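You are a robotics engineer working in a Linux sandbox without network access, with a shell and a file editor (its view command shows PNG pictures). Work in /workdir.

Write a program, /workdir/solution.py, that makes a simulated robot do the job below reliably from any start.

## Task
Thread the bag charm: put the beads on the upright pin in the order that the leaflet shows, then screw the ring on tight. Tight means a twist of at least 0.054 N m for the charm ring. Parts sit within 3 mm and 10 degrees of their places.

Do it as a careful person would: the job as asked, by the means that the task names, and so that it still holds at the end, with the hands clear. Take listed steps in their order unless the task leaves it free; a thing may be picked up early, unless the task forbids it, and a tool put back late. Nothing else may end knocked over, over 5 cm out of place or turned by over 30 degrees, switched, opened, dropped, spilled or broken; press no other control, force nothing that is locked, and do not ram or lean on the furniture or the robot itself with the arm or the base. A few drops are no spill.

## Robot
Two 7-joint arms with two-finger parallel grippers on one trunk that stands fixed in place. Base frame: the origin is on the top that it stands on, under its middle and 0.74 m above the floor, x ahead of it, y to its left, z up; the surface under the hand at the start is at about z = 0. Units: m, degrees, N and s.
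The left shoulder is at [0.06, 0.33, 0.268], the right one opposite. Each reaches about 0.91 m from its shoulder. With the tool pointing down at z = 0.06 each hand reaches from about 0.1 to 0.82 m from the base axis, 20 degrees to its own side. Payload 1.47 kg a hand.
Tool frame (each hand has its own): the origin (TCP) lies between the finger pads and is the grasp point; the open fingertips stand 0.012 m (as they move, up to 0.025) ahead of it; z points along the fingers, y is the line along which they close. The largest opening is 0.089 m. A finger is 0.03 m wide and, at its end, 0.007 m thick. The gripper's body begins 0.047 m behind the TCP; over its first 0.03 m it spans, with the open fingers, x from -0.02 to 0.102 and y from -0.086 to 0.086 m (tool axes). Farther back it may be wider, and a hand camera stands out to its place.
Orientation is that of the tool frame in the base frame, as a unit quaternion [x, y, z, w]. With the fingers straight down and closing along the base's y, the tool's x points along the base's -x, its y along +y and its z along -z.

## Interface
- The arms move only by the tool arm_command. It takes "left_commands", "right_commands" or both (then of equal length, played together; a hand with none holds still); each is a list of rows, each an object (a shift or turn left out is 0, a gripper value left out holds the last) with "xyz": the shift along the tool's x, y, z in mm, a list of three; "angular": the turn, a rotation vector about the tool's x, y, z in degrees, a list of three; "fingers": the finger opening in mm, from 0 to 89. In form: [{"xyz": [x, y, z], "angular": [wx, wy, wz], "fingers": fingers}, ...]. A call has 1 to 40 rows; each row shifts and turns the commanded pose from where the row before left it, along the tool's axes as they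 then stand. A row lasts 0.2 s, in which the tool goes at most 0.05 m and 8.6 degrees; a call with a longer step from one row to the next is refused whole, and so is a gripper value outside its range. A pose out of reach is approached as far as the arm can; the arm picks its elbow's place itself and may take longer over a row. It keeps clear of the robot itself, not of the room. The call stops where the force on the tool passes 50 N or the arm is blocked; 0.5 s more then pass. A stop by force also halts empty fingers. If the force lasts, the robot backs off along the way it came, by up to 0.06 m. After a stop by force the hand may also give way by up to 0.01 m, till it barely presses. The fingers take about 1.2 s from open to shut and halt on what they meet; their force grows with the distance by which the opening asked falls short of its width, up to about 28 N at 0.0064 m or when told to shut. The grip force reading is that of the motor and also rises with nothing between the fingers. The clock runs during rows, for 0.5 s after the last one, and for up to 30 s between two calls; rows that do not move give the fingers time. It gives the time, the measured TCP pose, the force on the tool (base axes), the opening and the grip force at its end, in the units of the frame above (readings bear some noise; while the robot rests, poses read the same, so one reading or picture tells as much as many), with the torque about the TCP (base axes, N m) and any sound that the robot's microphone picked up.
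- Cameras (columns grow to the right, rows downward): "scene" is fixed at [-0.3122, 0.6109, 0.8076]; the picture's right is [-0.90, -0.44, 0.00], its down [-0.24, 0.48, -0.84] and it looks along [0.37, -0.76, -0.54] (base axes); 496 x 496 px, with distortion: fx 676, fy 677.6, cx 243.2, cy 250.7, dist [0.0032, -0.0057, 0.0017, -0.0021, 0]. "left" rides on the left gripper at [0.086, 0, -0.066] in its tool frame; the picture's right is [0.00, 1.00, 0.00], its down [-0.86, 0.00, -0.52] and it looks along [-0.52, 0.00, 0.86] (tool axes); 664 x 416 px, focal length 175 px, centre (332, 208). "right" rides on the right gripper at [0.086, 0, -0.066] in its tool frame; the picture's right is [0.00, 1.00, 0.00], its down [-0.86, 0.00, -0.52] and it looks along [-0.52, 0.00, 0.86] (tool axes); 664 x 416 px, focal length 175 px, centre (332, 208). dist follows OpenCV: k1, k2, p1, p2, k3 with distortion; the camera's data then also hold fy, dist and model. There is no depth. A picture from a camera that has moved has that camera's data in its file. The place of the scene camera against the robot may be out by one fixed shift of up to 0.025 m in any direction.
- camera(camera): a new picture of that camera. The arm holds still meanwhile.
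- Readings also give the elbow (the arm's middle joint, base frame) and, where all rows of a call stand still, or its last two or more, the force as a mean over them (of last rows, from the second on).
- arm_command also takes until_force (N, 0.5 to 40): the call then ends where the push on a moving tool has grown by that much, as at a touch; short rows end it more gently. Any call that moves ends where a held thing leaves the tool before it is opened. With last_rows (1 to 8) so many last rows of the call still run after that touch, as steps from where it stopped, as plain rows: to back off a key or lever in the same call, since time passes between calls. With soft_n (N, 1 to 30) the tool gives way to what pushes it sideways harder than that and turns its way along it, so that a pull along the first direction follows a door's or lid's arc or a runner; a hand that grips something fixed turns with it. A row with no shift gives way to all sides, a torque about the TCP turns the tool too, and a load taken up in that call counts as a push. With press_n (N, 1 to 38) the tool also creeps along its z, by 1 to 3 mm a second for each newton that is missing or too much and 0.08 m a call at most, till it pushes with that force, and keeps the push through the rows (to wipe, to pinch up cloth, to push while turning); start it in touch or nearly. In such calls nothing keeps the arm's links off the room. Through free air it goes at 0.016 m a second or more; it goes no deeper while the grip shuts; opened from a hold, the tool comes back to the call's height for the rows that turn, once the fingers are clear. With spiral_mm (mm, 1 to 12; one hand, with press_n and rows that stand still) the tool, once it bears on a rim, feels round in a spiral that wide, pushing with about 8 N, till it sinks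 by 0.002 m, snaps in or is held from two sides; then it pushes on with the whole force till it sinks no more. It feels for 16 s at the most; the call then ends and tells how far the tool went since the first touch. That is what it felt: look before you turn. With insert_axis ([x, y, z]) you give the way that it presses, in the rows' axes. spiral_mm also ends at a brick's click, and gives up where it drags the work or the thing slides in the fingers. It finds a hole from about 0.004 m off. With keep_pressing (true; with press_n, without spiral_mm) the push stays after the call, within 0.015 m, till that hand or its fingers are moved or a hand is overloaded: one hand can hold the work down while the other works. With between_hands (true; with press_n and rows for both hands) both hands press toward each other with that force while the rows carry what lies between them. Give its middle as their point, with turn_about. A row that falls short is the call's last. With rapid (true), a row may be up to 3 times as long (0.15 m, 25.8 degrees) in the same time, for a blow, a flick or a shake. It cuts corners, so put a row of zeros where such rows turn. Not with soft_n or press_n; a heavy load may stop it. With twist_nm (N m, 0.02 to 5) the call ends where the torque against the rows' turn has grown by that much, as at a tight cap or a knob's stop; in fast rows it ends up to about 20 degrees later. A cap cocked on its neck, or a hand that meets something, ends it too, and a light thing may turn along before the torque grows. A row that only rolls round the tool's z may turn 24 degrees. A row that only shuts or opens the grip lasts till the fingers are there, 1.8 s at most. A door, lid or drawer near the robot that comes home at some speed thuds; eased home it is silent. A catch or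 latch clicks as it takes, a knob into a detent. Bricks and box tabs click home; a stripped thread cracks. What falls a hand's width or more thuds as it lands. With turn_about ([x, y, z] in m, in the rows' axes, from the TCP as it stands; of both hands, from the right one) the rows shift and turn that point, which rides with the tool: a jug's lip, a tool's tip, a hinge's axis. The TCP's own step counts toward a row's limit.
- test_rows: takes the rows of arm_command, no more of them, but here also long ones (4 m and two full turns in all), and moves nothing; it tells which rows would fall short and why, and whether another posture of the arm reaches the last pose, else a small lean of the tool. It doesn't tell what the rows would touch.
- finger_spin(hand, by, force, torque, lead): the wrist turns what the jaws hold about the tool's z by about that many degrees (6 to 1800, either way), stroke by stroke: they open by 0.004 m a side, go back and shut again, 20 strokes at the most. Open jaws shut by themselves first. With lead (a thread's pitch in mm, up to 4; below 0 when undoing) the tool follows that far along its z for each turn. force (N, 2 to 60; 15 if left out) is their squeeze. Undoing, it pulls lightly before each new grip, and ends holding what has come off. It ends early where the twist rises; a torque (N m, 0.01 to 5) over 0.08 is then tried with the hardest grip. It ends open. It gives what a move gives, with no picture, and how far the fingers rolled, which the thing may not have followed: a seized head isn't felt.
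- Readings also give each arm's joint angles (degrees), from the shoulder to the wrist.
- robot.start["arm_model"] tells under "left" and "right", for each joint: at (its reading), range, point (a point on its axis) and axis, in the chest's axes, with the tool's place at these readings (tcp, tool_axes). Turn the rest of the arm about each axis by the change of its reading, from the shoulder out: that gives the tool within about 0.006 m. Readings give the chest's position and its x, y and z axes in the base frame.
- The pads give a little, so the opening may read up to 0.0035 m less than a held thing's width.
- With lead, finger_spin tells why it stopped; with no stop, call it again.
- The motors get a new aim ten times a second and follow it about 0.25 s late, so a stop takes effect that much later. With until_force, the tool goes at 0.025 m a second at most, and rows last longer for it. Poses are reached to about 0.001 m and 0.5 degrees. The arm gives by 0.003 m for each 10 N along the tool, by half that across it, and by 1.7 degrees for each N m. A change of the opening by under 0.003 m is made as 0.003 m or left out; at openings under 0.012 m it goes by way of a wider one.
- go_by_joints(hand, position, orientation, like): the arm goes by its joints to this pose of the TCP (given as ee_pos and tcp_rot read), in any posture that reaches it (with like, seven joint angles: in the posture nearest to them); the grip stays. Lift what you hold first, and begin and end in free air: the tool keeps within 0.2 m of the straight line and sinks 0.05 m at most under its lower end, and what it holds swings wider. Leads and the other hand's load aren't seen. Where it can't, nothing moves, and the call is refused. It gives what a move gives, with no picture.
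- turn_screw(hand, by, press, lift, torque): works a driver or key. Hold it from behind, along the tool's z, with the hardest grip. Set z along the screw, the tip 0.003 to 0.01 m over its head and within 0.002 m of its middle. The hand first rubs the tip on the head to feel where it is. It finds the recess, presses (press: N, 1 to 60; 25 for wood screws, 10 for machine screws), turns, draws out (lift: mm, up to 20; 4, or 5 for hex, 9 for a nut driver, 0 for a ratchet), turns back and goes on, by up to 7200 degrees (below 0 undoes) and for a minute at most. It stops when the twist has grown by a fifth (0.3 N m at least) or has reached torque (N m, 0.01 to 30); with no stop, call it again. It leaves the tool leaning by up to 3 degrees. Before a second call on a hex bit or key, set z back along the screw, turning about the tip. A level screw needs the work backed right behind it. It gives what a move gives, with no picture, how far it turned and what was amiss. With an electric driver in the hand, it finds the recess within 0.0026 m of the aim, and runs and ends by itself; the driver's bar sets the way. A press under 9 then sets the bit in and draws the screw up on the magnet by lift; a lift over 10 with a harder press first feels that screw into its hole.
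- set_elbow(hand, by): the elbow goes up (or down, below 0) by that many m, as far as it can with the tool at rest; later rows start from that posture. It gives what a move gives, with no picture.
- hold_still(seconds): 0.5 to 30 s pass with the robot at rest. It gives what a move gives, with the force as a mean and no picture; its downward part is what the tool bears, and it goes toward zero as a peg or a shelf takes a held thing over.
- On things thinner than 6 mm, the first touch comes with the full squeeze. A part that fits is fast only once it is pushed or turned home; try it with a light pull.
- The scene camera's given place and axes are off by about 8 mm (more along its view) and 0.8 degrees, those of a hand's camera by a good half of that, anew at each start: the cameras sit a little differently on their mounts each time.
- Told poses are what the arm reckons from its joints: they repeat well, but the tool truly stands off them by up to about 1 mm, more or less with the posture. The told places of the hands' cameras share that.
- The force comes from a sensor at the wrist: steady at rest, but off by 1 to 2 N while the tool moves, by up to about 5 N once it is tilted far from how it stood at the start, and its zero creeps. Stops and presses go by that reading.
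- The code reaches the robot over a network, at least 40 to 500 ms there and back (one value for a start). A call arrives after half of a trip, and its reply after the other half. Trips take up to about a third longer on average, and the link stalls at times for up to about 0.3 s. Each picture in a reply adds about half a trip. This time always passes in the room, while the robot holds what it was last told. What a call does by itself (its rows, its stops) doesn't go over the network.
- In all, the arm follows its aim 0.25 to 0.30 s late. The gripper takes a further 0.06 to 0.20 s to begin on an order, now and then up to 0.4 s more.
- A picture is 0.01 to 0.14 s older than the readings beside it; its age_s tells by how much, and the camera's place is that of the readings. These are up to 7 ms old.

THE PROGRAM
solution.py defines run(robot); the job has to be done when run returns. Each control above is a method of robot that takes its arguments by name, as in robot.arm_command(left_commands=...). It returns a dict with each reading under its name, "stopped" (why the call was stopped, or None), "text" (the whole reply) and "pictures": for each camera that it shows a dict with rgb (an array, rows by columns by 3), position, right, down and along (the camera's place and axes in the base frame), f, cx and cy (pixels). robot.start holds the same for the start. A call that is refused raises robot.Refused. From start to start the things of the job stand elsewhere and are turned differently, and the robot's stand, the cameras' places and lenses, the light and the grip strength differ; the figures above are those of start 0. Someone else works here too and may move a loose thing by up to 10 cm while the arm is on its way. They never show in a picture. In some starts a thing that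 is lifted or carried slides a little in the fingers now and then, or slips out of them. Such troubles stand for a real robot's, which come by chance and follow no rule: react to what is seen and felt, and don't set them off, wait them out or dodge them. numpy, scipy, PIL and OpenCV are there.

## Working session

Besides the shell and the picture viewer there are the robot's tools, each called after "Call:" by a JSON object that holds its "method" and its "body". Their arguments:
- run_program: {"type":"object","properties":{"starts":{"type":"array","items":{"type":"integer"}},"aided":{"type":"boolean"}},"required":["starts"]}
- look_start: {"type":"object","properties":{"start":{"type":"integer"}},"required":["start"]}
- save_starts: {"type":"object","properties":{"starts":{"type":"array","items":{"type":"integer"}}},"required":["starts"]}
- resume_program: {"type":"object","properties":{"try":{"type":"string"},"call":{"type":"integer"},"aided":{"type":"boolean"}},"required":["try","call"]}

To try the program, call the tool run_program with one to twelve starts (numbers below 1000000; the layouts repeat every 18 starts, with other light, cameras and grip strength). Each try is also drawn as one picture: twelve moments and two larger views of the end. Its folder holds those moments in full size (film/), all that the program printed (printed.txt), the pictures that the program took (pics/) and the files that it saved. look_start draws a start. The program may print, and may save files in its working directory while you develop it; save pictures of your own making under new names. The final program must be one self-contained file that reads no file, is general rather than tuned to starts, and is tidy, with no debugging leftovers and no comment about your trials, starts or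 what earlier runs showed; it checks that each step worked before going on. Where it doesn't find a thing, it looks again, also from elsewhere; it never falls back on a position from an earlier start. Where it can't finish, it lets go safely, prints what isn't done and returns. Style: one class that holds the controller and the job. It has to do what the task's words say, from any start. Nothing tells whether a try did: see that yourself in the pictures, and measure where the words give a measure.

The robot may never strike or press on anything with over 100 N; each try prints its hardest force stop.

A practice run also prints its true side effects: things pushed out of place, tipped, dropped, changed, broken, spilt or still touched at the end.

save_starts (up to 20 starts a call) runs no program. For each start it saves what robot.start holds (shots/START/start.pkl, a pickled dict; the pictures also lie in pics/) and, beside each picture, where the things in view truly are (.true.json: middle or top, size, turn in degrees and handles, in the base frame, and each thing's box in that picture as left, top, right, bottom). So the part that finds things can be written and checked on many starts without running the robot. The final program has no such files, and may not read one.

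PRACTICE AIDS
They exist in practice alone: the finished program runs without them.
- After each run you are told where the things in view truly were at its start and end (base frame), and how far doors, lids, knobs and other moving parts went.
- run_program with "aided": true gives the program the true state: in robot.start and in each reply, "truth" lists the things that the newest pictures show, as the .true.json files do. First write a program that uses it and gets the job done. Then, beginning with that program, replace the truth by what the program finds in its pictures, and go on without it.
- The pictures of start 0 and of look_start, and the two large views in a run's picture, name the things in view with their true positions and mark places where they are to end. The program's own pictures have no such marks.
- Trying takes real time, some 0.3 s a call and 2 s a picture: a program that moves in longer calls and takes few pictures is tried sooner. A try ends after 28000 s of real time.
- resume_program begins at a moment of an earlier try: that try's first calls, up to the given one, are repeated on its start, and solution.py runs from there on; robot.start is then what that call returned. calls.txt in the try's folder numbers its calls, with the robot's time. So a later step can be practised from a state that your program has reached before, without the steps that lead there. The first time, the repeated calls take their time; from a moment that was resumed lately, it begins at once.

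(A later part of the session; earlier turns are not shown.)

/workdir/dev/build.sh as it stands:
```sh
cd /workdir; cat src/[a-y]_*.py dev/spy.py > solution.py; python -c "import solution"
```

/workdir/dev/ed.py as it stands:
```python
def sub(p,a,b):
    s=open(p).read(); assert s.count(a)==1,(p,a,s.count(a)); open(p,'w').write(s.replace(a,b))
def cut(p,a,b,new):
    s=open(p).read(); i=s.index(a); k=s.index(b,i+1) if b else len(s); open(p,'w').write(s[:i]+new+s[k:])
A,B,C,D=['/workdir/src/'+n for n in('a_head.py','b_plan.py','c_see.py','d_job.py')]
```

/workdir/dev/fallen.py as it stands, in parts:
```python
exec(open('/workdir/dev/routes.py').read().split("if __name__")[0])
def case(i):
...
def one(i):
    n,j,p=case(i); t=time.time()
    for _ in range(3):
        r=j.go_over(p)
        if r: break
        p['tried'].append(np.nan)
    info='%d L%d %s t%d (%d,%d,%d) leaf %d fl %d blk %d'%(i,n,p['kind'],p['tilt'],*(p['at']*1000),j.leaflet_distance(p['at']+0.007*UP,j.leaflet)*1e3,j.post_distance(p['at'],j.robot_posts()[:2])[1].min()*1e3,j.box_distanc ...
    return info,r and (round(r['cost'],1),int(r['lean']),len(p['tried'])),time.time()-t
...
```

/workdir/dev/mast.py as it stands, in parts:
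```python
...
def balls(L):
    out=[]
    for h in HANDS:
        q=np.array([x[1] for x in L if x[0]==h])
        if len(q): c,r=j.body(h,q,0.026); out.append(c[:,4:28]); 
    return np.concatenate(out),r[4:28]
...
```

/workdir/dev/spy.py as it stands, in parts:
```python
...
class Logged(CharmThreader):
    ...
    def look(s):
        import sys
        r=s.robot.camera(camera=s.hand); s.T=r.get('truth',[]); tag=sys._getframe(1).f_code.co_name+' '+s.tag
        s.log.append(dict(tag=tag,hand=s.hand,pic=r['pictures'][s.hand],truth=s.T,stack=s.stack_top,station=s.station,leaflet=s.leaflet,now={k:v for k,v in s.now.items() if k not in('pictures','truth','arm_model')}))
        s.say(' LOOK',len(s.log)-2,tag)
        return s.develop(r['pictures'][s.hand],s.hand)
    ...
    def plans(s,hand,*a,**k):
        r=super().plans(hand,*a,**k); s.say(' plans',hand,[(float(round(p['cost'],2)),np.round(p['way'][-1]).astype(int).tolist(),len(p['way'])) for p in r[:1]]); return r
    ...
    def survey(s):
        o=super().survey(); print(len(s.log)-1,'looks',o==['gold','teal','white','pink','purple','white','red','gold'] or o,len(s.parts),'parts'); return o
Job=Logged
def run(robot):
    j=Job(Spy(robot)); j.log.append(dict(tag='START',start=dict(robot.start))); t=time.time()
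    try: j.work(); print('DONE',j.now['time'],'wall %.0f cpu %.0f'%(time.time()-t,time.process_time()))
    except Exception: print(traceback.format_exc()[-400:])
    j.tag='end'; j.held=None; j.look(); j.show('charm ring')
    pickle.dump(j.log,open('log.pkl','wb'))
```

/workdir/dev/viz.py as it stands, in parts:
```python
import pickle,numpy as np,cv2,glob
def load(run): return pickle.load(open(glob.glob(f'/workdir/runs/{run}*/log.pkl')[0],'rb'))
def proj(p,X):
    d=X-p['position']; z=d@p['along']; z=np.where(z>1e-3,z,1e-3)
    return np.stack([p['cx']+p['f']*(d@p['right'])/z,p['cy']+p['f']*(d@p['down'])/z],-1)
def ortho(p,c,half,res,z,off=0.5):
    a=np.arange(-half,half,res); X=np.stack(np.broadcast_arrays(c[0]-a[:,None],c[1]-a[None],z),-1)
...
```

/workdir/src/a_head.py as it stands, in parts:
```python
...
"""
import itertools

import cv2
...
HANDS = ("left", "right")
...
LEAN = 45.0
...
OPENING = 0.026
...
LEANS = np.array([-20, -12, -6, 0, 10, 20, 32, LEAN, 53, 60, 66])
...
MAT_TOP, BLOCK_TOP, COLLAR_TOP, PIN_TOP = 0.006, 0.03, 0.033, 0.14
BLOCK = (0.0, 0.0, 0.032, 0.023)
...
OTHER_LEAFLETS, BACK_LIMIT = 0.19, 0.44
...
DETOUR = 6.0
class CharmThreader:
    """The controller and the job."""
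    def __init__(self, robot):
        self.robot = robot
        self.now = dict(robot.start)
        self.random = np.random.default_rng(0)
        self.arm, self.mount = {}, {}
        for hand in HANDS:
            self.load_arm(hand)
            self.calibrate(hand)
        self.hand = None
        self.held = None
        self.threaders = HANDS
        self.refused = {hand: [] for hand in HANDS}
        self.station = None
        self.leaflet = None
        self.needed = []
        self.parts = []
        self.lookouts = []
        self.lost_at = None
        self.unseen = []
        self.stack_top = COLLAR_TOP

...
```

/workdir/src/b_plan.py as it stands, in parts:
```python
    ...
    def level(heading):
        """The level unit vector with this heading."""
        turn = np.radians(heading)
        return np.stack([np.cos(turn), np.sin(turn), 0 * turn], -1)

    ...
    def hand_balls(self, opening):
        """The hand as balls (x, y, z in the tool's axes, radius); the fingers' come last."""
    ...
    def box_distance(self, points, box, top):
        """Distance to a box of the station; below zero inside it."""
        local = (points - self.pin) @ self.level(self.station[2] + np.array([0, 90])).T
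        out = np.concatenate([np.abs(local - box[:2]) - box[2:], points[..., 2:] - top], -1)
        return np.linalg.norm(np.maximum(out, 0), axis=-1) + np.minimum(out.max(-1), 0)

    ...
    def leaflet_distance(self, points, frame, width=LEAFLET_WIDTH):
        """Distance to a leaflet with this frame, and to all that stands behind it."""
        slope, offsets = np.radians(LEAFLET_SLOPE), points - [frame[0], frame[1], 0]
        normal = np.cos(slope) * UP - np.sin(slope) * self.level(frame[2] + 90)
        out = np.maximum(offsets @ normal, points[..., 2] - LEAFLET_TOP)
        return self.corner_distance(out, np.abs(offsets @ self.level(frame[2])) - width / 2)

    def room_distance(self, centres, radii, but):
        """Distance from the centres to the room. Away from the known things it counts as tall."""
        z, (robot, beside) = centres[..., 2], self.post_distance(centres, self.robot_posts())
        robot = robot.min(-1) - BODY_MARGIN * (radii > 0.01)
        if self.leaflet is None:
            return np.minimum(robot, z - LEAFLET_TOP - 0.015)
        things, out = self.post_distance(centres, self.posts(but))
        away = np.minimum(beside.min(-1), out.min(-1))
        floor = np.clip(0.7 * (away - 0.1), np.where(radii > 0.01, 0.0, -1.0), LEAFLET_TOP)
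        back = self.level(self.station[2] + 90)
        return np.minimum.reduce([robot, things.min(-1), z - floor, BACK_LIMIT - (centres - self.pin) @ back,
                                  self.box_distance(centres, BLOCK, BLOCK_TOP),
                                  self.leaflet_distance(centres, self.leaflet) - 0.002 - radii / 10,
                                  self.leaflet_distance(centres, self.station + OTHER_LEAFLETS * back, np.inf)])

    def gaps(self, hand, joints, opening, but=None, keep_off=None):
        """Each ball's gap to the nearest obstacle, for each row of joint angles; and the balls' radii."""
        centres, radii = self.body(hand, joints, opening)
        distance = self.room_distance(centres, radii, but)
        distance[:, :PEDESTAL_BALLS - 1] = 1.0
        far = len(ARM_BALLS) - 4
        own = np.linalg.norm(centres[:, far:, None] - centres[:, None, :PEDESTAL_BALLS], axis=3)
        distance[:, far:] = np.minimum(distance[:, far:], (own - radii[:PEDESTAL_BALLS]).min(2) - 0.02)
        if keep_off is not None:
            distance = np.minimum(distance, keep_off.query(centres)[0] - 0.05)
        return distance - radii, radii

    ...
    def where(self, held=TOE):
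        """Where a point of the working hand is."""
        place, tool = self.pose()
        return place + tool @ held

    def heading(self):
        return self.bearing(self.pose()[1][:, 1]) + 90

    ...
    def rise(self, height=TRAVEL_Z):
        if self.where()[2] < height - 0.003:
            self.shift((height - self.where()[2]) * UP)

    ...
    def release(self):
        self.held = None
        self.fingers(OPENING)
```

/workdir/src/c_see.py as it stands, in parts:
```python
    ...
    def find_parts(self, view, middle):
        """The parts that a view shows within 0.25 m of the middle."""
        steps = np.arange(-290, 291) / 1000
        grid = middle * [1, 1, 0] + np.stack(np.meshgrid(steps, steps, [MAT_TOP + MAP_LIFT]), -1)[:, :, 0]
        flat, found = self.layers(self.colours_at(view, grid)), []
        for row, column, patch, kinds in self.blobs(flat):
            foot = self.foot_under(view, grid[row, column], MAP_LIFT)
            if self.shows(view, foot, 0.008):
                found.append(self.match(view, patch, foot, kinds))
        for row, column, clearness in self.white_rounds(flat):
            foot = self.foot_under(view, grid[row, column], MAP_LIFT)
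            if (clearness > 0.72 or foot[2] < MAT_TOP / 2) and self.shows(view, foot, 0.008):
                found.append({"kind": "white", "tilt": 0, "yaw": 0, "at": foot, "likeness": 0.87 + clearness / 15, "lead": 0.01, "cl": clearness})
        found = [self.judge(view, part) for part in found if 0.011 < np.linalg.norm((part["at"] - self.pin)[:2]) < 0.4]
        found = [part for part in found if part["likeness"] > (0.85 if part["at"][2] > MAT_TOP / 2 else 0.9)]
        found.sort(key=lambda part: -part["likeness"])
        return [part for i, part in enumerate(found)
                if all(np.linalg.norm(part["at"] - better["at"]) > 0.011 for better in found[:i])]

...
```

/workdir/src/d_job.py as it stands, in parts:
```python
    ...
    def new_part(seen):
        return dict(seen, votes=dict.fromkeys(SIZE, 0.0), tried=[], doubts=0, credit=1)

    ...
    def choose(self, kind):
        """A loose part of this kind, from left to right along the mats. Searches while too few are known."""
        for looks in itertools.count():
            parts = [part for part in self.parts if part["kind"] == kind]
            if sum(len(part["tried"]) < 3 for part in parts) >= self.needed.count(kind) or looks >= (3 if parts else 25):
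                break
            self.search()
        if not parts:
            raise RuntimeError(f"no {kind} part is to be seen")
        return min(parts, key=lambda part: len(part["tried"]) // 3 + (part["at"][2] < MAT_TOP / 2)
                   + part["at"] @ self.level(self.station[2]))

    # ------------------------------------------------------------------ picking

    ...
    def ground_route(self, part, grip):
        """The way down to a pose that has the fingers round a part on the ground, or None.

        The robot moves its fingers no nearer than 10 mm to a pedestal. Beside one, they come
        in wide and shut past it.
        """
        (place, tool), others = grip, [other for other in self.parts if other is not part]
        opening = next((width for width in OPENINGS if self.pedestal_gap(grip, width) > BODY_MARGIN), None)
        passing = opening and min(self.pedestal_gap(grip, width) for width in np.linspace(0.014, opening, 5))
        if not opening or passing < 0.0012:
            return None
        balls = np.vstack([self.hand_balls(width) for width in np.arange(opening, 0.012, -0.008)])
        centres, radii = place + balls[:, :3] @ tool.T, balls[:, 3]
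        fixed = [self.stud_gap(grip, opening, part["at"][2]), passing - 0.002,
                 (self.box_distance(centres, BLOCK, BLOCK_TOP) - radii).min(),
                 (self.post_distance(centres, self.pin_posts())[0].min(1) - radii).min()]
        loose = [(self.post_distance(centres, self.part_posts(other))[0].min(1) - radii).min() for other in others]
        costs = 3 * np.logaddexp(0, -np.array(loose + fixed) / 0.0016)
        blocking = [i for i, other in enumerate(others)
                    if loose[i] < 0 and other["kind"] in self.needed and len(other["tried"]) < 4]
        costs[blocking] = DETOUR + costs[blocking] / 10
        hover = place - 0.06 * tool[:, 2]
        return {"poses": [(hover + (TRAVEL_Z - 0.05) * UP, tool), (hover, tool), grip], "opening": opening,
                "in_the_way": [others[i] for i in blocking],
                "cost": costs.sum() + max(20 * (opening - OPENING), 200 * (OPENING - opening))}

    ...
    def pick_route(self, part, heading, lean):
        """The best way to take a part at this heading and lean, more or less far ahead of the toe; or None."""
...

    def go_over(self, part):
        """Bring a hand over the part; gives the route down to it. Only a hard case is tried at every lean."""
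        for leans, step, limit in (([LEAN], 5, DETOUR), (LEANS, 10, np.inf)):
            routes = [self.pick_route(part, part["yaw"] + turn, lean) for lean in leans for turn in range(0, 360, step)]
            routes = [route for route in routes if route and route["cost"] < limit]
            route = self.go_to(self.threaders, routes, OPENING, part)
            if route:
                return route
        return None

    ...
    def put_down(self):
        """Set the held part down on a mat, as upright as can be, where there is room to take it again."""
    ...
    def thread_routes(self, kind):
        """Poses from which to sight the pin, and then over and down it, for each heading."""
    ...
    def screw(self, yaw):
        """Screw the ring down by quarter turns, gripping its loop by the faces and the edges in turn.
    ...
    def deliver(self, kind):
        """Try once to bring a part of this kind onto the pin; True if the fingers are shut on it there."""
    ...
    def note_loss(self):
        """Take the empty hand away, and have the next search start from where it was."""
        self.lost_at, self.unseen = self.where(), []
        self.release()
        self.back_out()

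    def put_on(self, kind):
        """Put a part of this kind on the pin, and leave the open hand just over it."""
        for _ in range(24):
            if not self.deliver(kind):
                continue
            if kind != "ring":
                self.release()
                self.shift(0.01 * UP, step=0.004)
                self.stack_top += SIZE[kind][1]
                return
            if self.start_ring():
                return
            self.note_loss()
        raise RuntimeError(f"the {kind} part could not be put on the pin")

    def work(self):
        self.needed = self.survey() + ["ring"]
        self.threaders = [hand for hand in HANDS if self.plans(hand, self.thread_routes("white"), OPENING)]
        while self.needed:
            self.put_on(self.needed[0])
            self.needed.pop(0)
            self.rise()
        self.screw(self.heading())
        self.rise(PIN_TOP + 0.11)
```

```bash
cd /workdir && export OMP_NUM_THREADS=1 OPENBLAS_NUM_THREADS=1; cat > dev/why2.py <<'E'
exec(open('/workdir/dev/fallen.py').read().rsplit("if __name__")[0]+open('/workdir/dev/fallen.py').read().split("[0])\n",1)[1].split("if __name__")[0]) if 0 else None
src=open('/workdir/dev/fallen.py').read(); exec(src[:src.rindex("if __name__")])
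for i in map(int,sys.argv[1:]):
    n,j,p=case(i); balls=j.hand_balls(OPENING); big=balls[:,3]>0.01; out=[]; p['tried']=[np.nan]*3
    for lean in LEANS:
        for h in range(0,360,10):
            r=j.pick_route(p,p['yaw']+h,lean)
            if not r: continue
            g=np.min([j.room_distance(a+balls[:,:3]@b.T,balls[:,3],p)-balls[:,3] for a,b in r['poses']],0)
            if g[big].min()>-0.004: out.append((-g[~big].min()*1e3,lean,(p['yaw']+h)%360,g[big].min()*1e3,r))
    out.sort(key=lambda x:x[0]); s=[]
    for f,l,h,b,r in out[:5]:
        s.append('l%d h%d f%.0f b%.0f c%.0f'%(l,h,-f,b,r['cost']))
    print(i,n,p['kind'],p['tilt'],(p['at']*1e3).astype(int),len(out),' | '.join(s))
E
sed -i 1d dev/why2.py; python dev/why2.py 16 33 46 50 51 54 56 57 59 69 70 77 105 108 116 119 31 36 67 79 112 118
```

```text
16 9 white 90 [ 244 -213    0] 59 l66 h343 f-3 b2 c26 | l60 h353 f-3 b-4 c24 | l60 h343 f-3 b7 c25 | l53 h353 f-4 b2 c24 | l66 h333 f-5 b2 c22
33 1 pink 90 [388 402   0] 76 l60 h112 f-2 b9 c14 | l-6 h302 f-3 b23 c18 | l0 h302 f-3 b11 c18 | l66 h112 f-4 b-2 c23 | l-12 h302 f-5 b25 c20
46 9 ring 104 [ 249 -311    0] 23 l10 h213 f-8 b-3 c16 | l0 h213 f-8 b-4 c15 | l10 h223 f-10 b-4 c16 | l-12 h233 f-10 b-0 c18 | l0 h223 f-10 b2 c14
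50 14 gold 0 [ 300 -304    0] 73 l0 h203 f-5 b12 c6 | l0 h193 f-6 b8 c6 | l0 h213 f-7 b10 c6 | l53 h43 f-8 b-3 c13 | l10 h223 f-9 b-2 c6
51 7 ring 104 [ 255 -315    0] 17 l53 h58 f-11 b6 c26 | l60 h58 f-11 b4 c28 | l66 h58 f-11 b-1 c33 | l45 h58 f-11 b5 c25 | l45 h48 f-11 b-2 c28
54 5 white 43 [ 258 -159    0] 73 l60 h1 f1 b10 c14 | l66 h1 f1 b1 c17 | l60 h11 f0 b-1 c17 | l66 h351 f-1 b1 c16 | l60 h351 f-2 b7 c14
56 6 red 43 [ 280 -215    0] 87 l66 h335 f-0 b-3 c16 | l60 h335 f-1 b4 c12 | l-6 h165 f-1 b24 c11 | l0 h165 f-2 b11 c10 | l53 h345 f-2 b10 c10
57 2 red 90 [ 282 -192    0] 94 l-6 h191 f-1 b24 c17 | l0 h191 f-1 b11 c17 | l53 h11 f-2 b1 c17 | l-12 h191 f-3 b29 c19 | l-6 h201 f-3 b23 c19
59 14 white 67 [ 298 -294    0] 69 l53 h47 f-7 b-1 c23 | l53 h37 f-7 b-4 c24 | l-6 h217 f-8 b13 c17 | l10 h157 f-8 b-3 c19 | l-12 h217 f-9 b15 c17
69 0 white 67 [ 316 -364    0] 89 l-12 h181 f0 b21 c11 | l-12 h171 f-1 b27 c9 | l-6 h181 f-1 b24 c9 | l0 h181 f-2 b11 c8 | l-6 h171 f-3 b23 c7
70 11 pink 0 [ 243 -323    0] 25 l10 h206 f-4 b1 c11 | l10 h116 f-5 b0 c11 | l0 h116 f-6 b5 c11 | l45 h276 f-6 b-4 c9 | l53 h276 f-6 b0 c9
77 0 gold 0 [ 316 -410    0] 86 l60 h14 f-2 b-2 c12 | l0 h184 f-2 b11 c6 | l0 h174 f-2 b11 c6 | l60 h24 f-5 b2 c7 | l53 h14 f-5 b10 c6
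105 5 white 90 [ 265 -297    0] 46 l-12 h162 f-4 b2 c14 | l0 h202 f-6 b-1 c19 | l10 h212 f-8 b-4 c21 | l10 h152 f-8 b-3 c13 | l-6 h212 f-8 b1 c21
108 0 gold 90 [ 316 -379    0] 55 l0 h176 f-2 b11 c24 | l-6 h186 f-3 b24 c24 | l0 h186 f-3 b11 c23 | l-12 h196 f-3 b19 c25 | l-6 h166 f-4 b20 c24
116 4 teal 67 [ 248 -415    0] 89 l-6 h182 f-0 b13 c14 | l10 h162 f-1 b-3 c16 | l-12 h182 f-2 b10 c14 | l0 h182 f-4 b8 c14 | l-12 h172 f-5 b-3 c14
119 7 ring 104 [ 258 -356    0] 29 l53 h41 f-8 b3 c25 | l60 h41 f-8 b-3 c33 | l66 h51 f-9 b-1 c30 | l53 h51 f-9 b11 c24 | l60 h51 f-10 b6 c26
31 9 ring 104 [ 195 -244    0] 24 l-12 h140 f-4 b5 c31 | l10 h320 f-5 b4 c39 | l-6 h140 f-5 b-4 c38 | l-12 h150 f-6 b0 c31 | l10 h330 f-6 b-3 c44
36 7 teal 43 [ 156 -307   30] 1 l45 h205 f1 b3 c26
67 14 pink 90 [ 167 -318   30] 10 l-12 h325 f0 b1 c28 | l-12 h335 f-0 b-0 c30 | l32 h185 f-5 b-4 c35 | l53 h185 f-6 b-1 c30 | l45 h185 f-6 b5 c33
79 2 ring 104 [ 120 -259    0] 4 l45 h222 f-3 b6 c31 | l66 h222 f-4 b-3 c30 | l60 h222 f-4 b-1 c30 | l53 h222 f-4 b2 c31
112 4 teal 90 [ 132 -273    0] 11 l-12 h67 f-7 b-3 c35 | l-20 h57 f-9 b-4 c74 | l60 h247 f-9 b5 c83 | l66 h247 f-10 b2 c81 | l60 h237 f-12 b-1 c71
118 7 ring 104 [ 212 -281    0] 46 l10 h237 f-6 b1 c38 | l-6 h57 f-6 b-4 c36 | l-12 h67 f-7 b3 c29 | l10 h247 f-7 b7 c37 | l-6 h67 f-8 b-0 c31
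```

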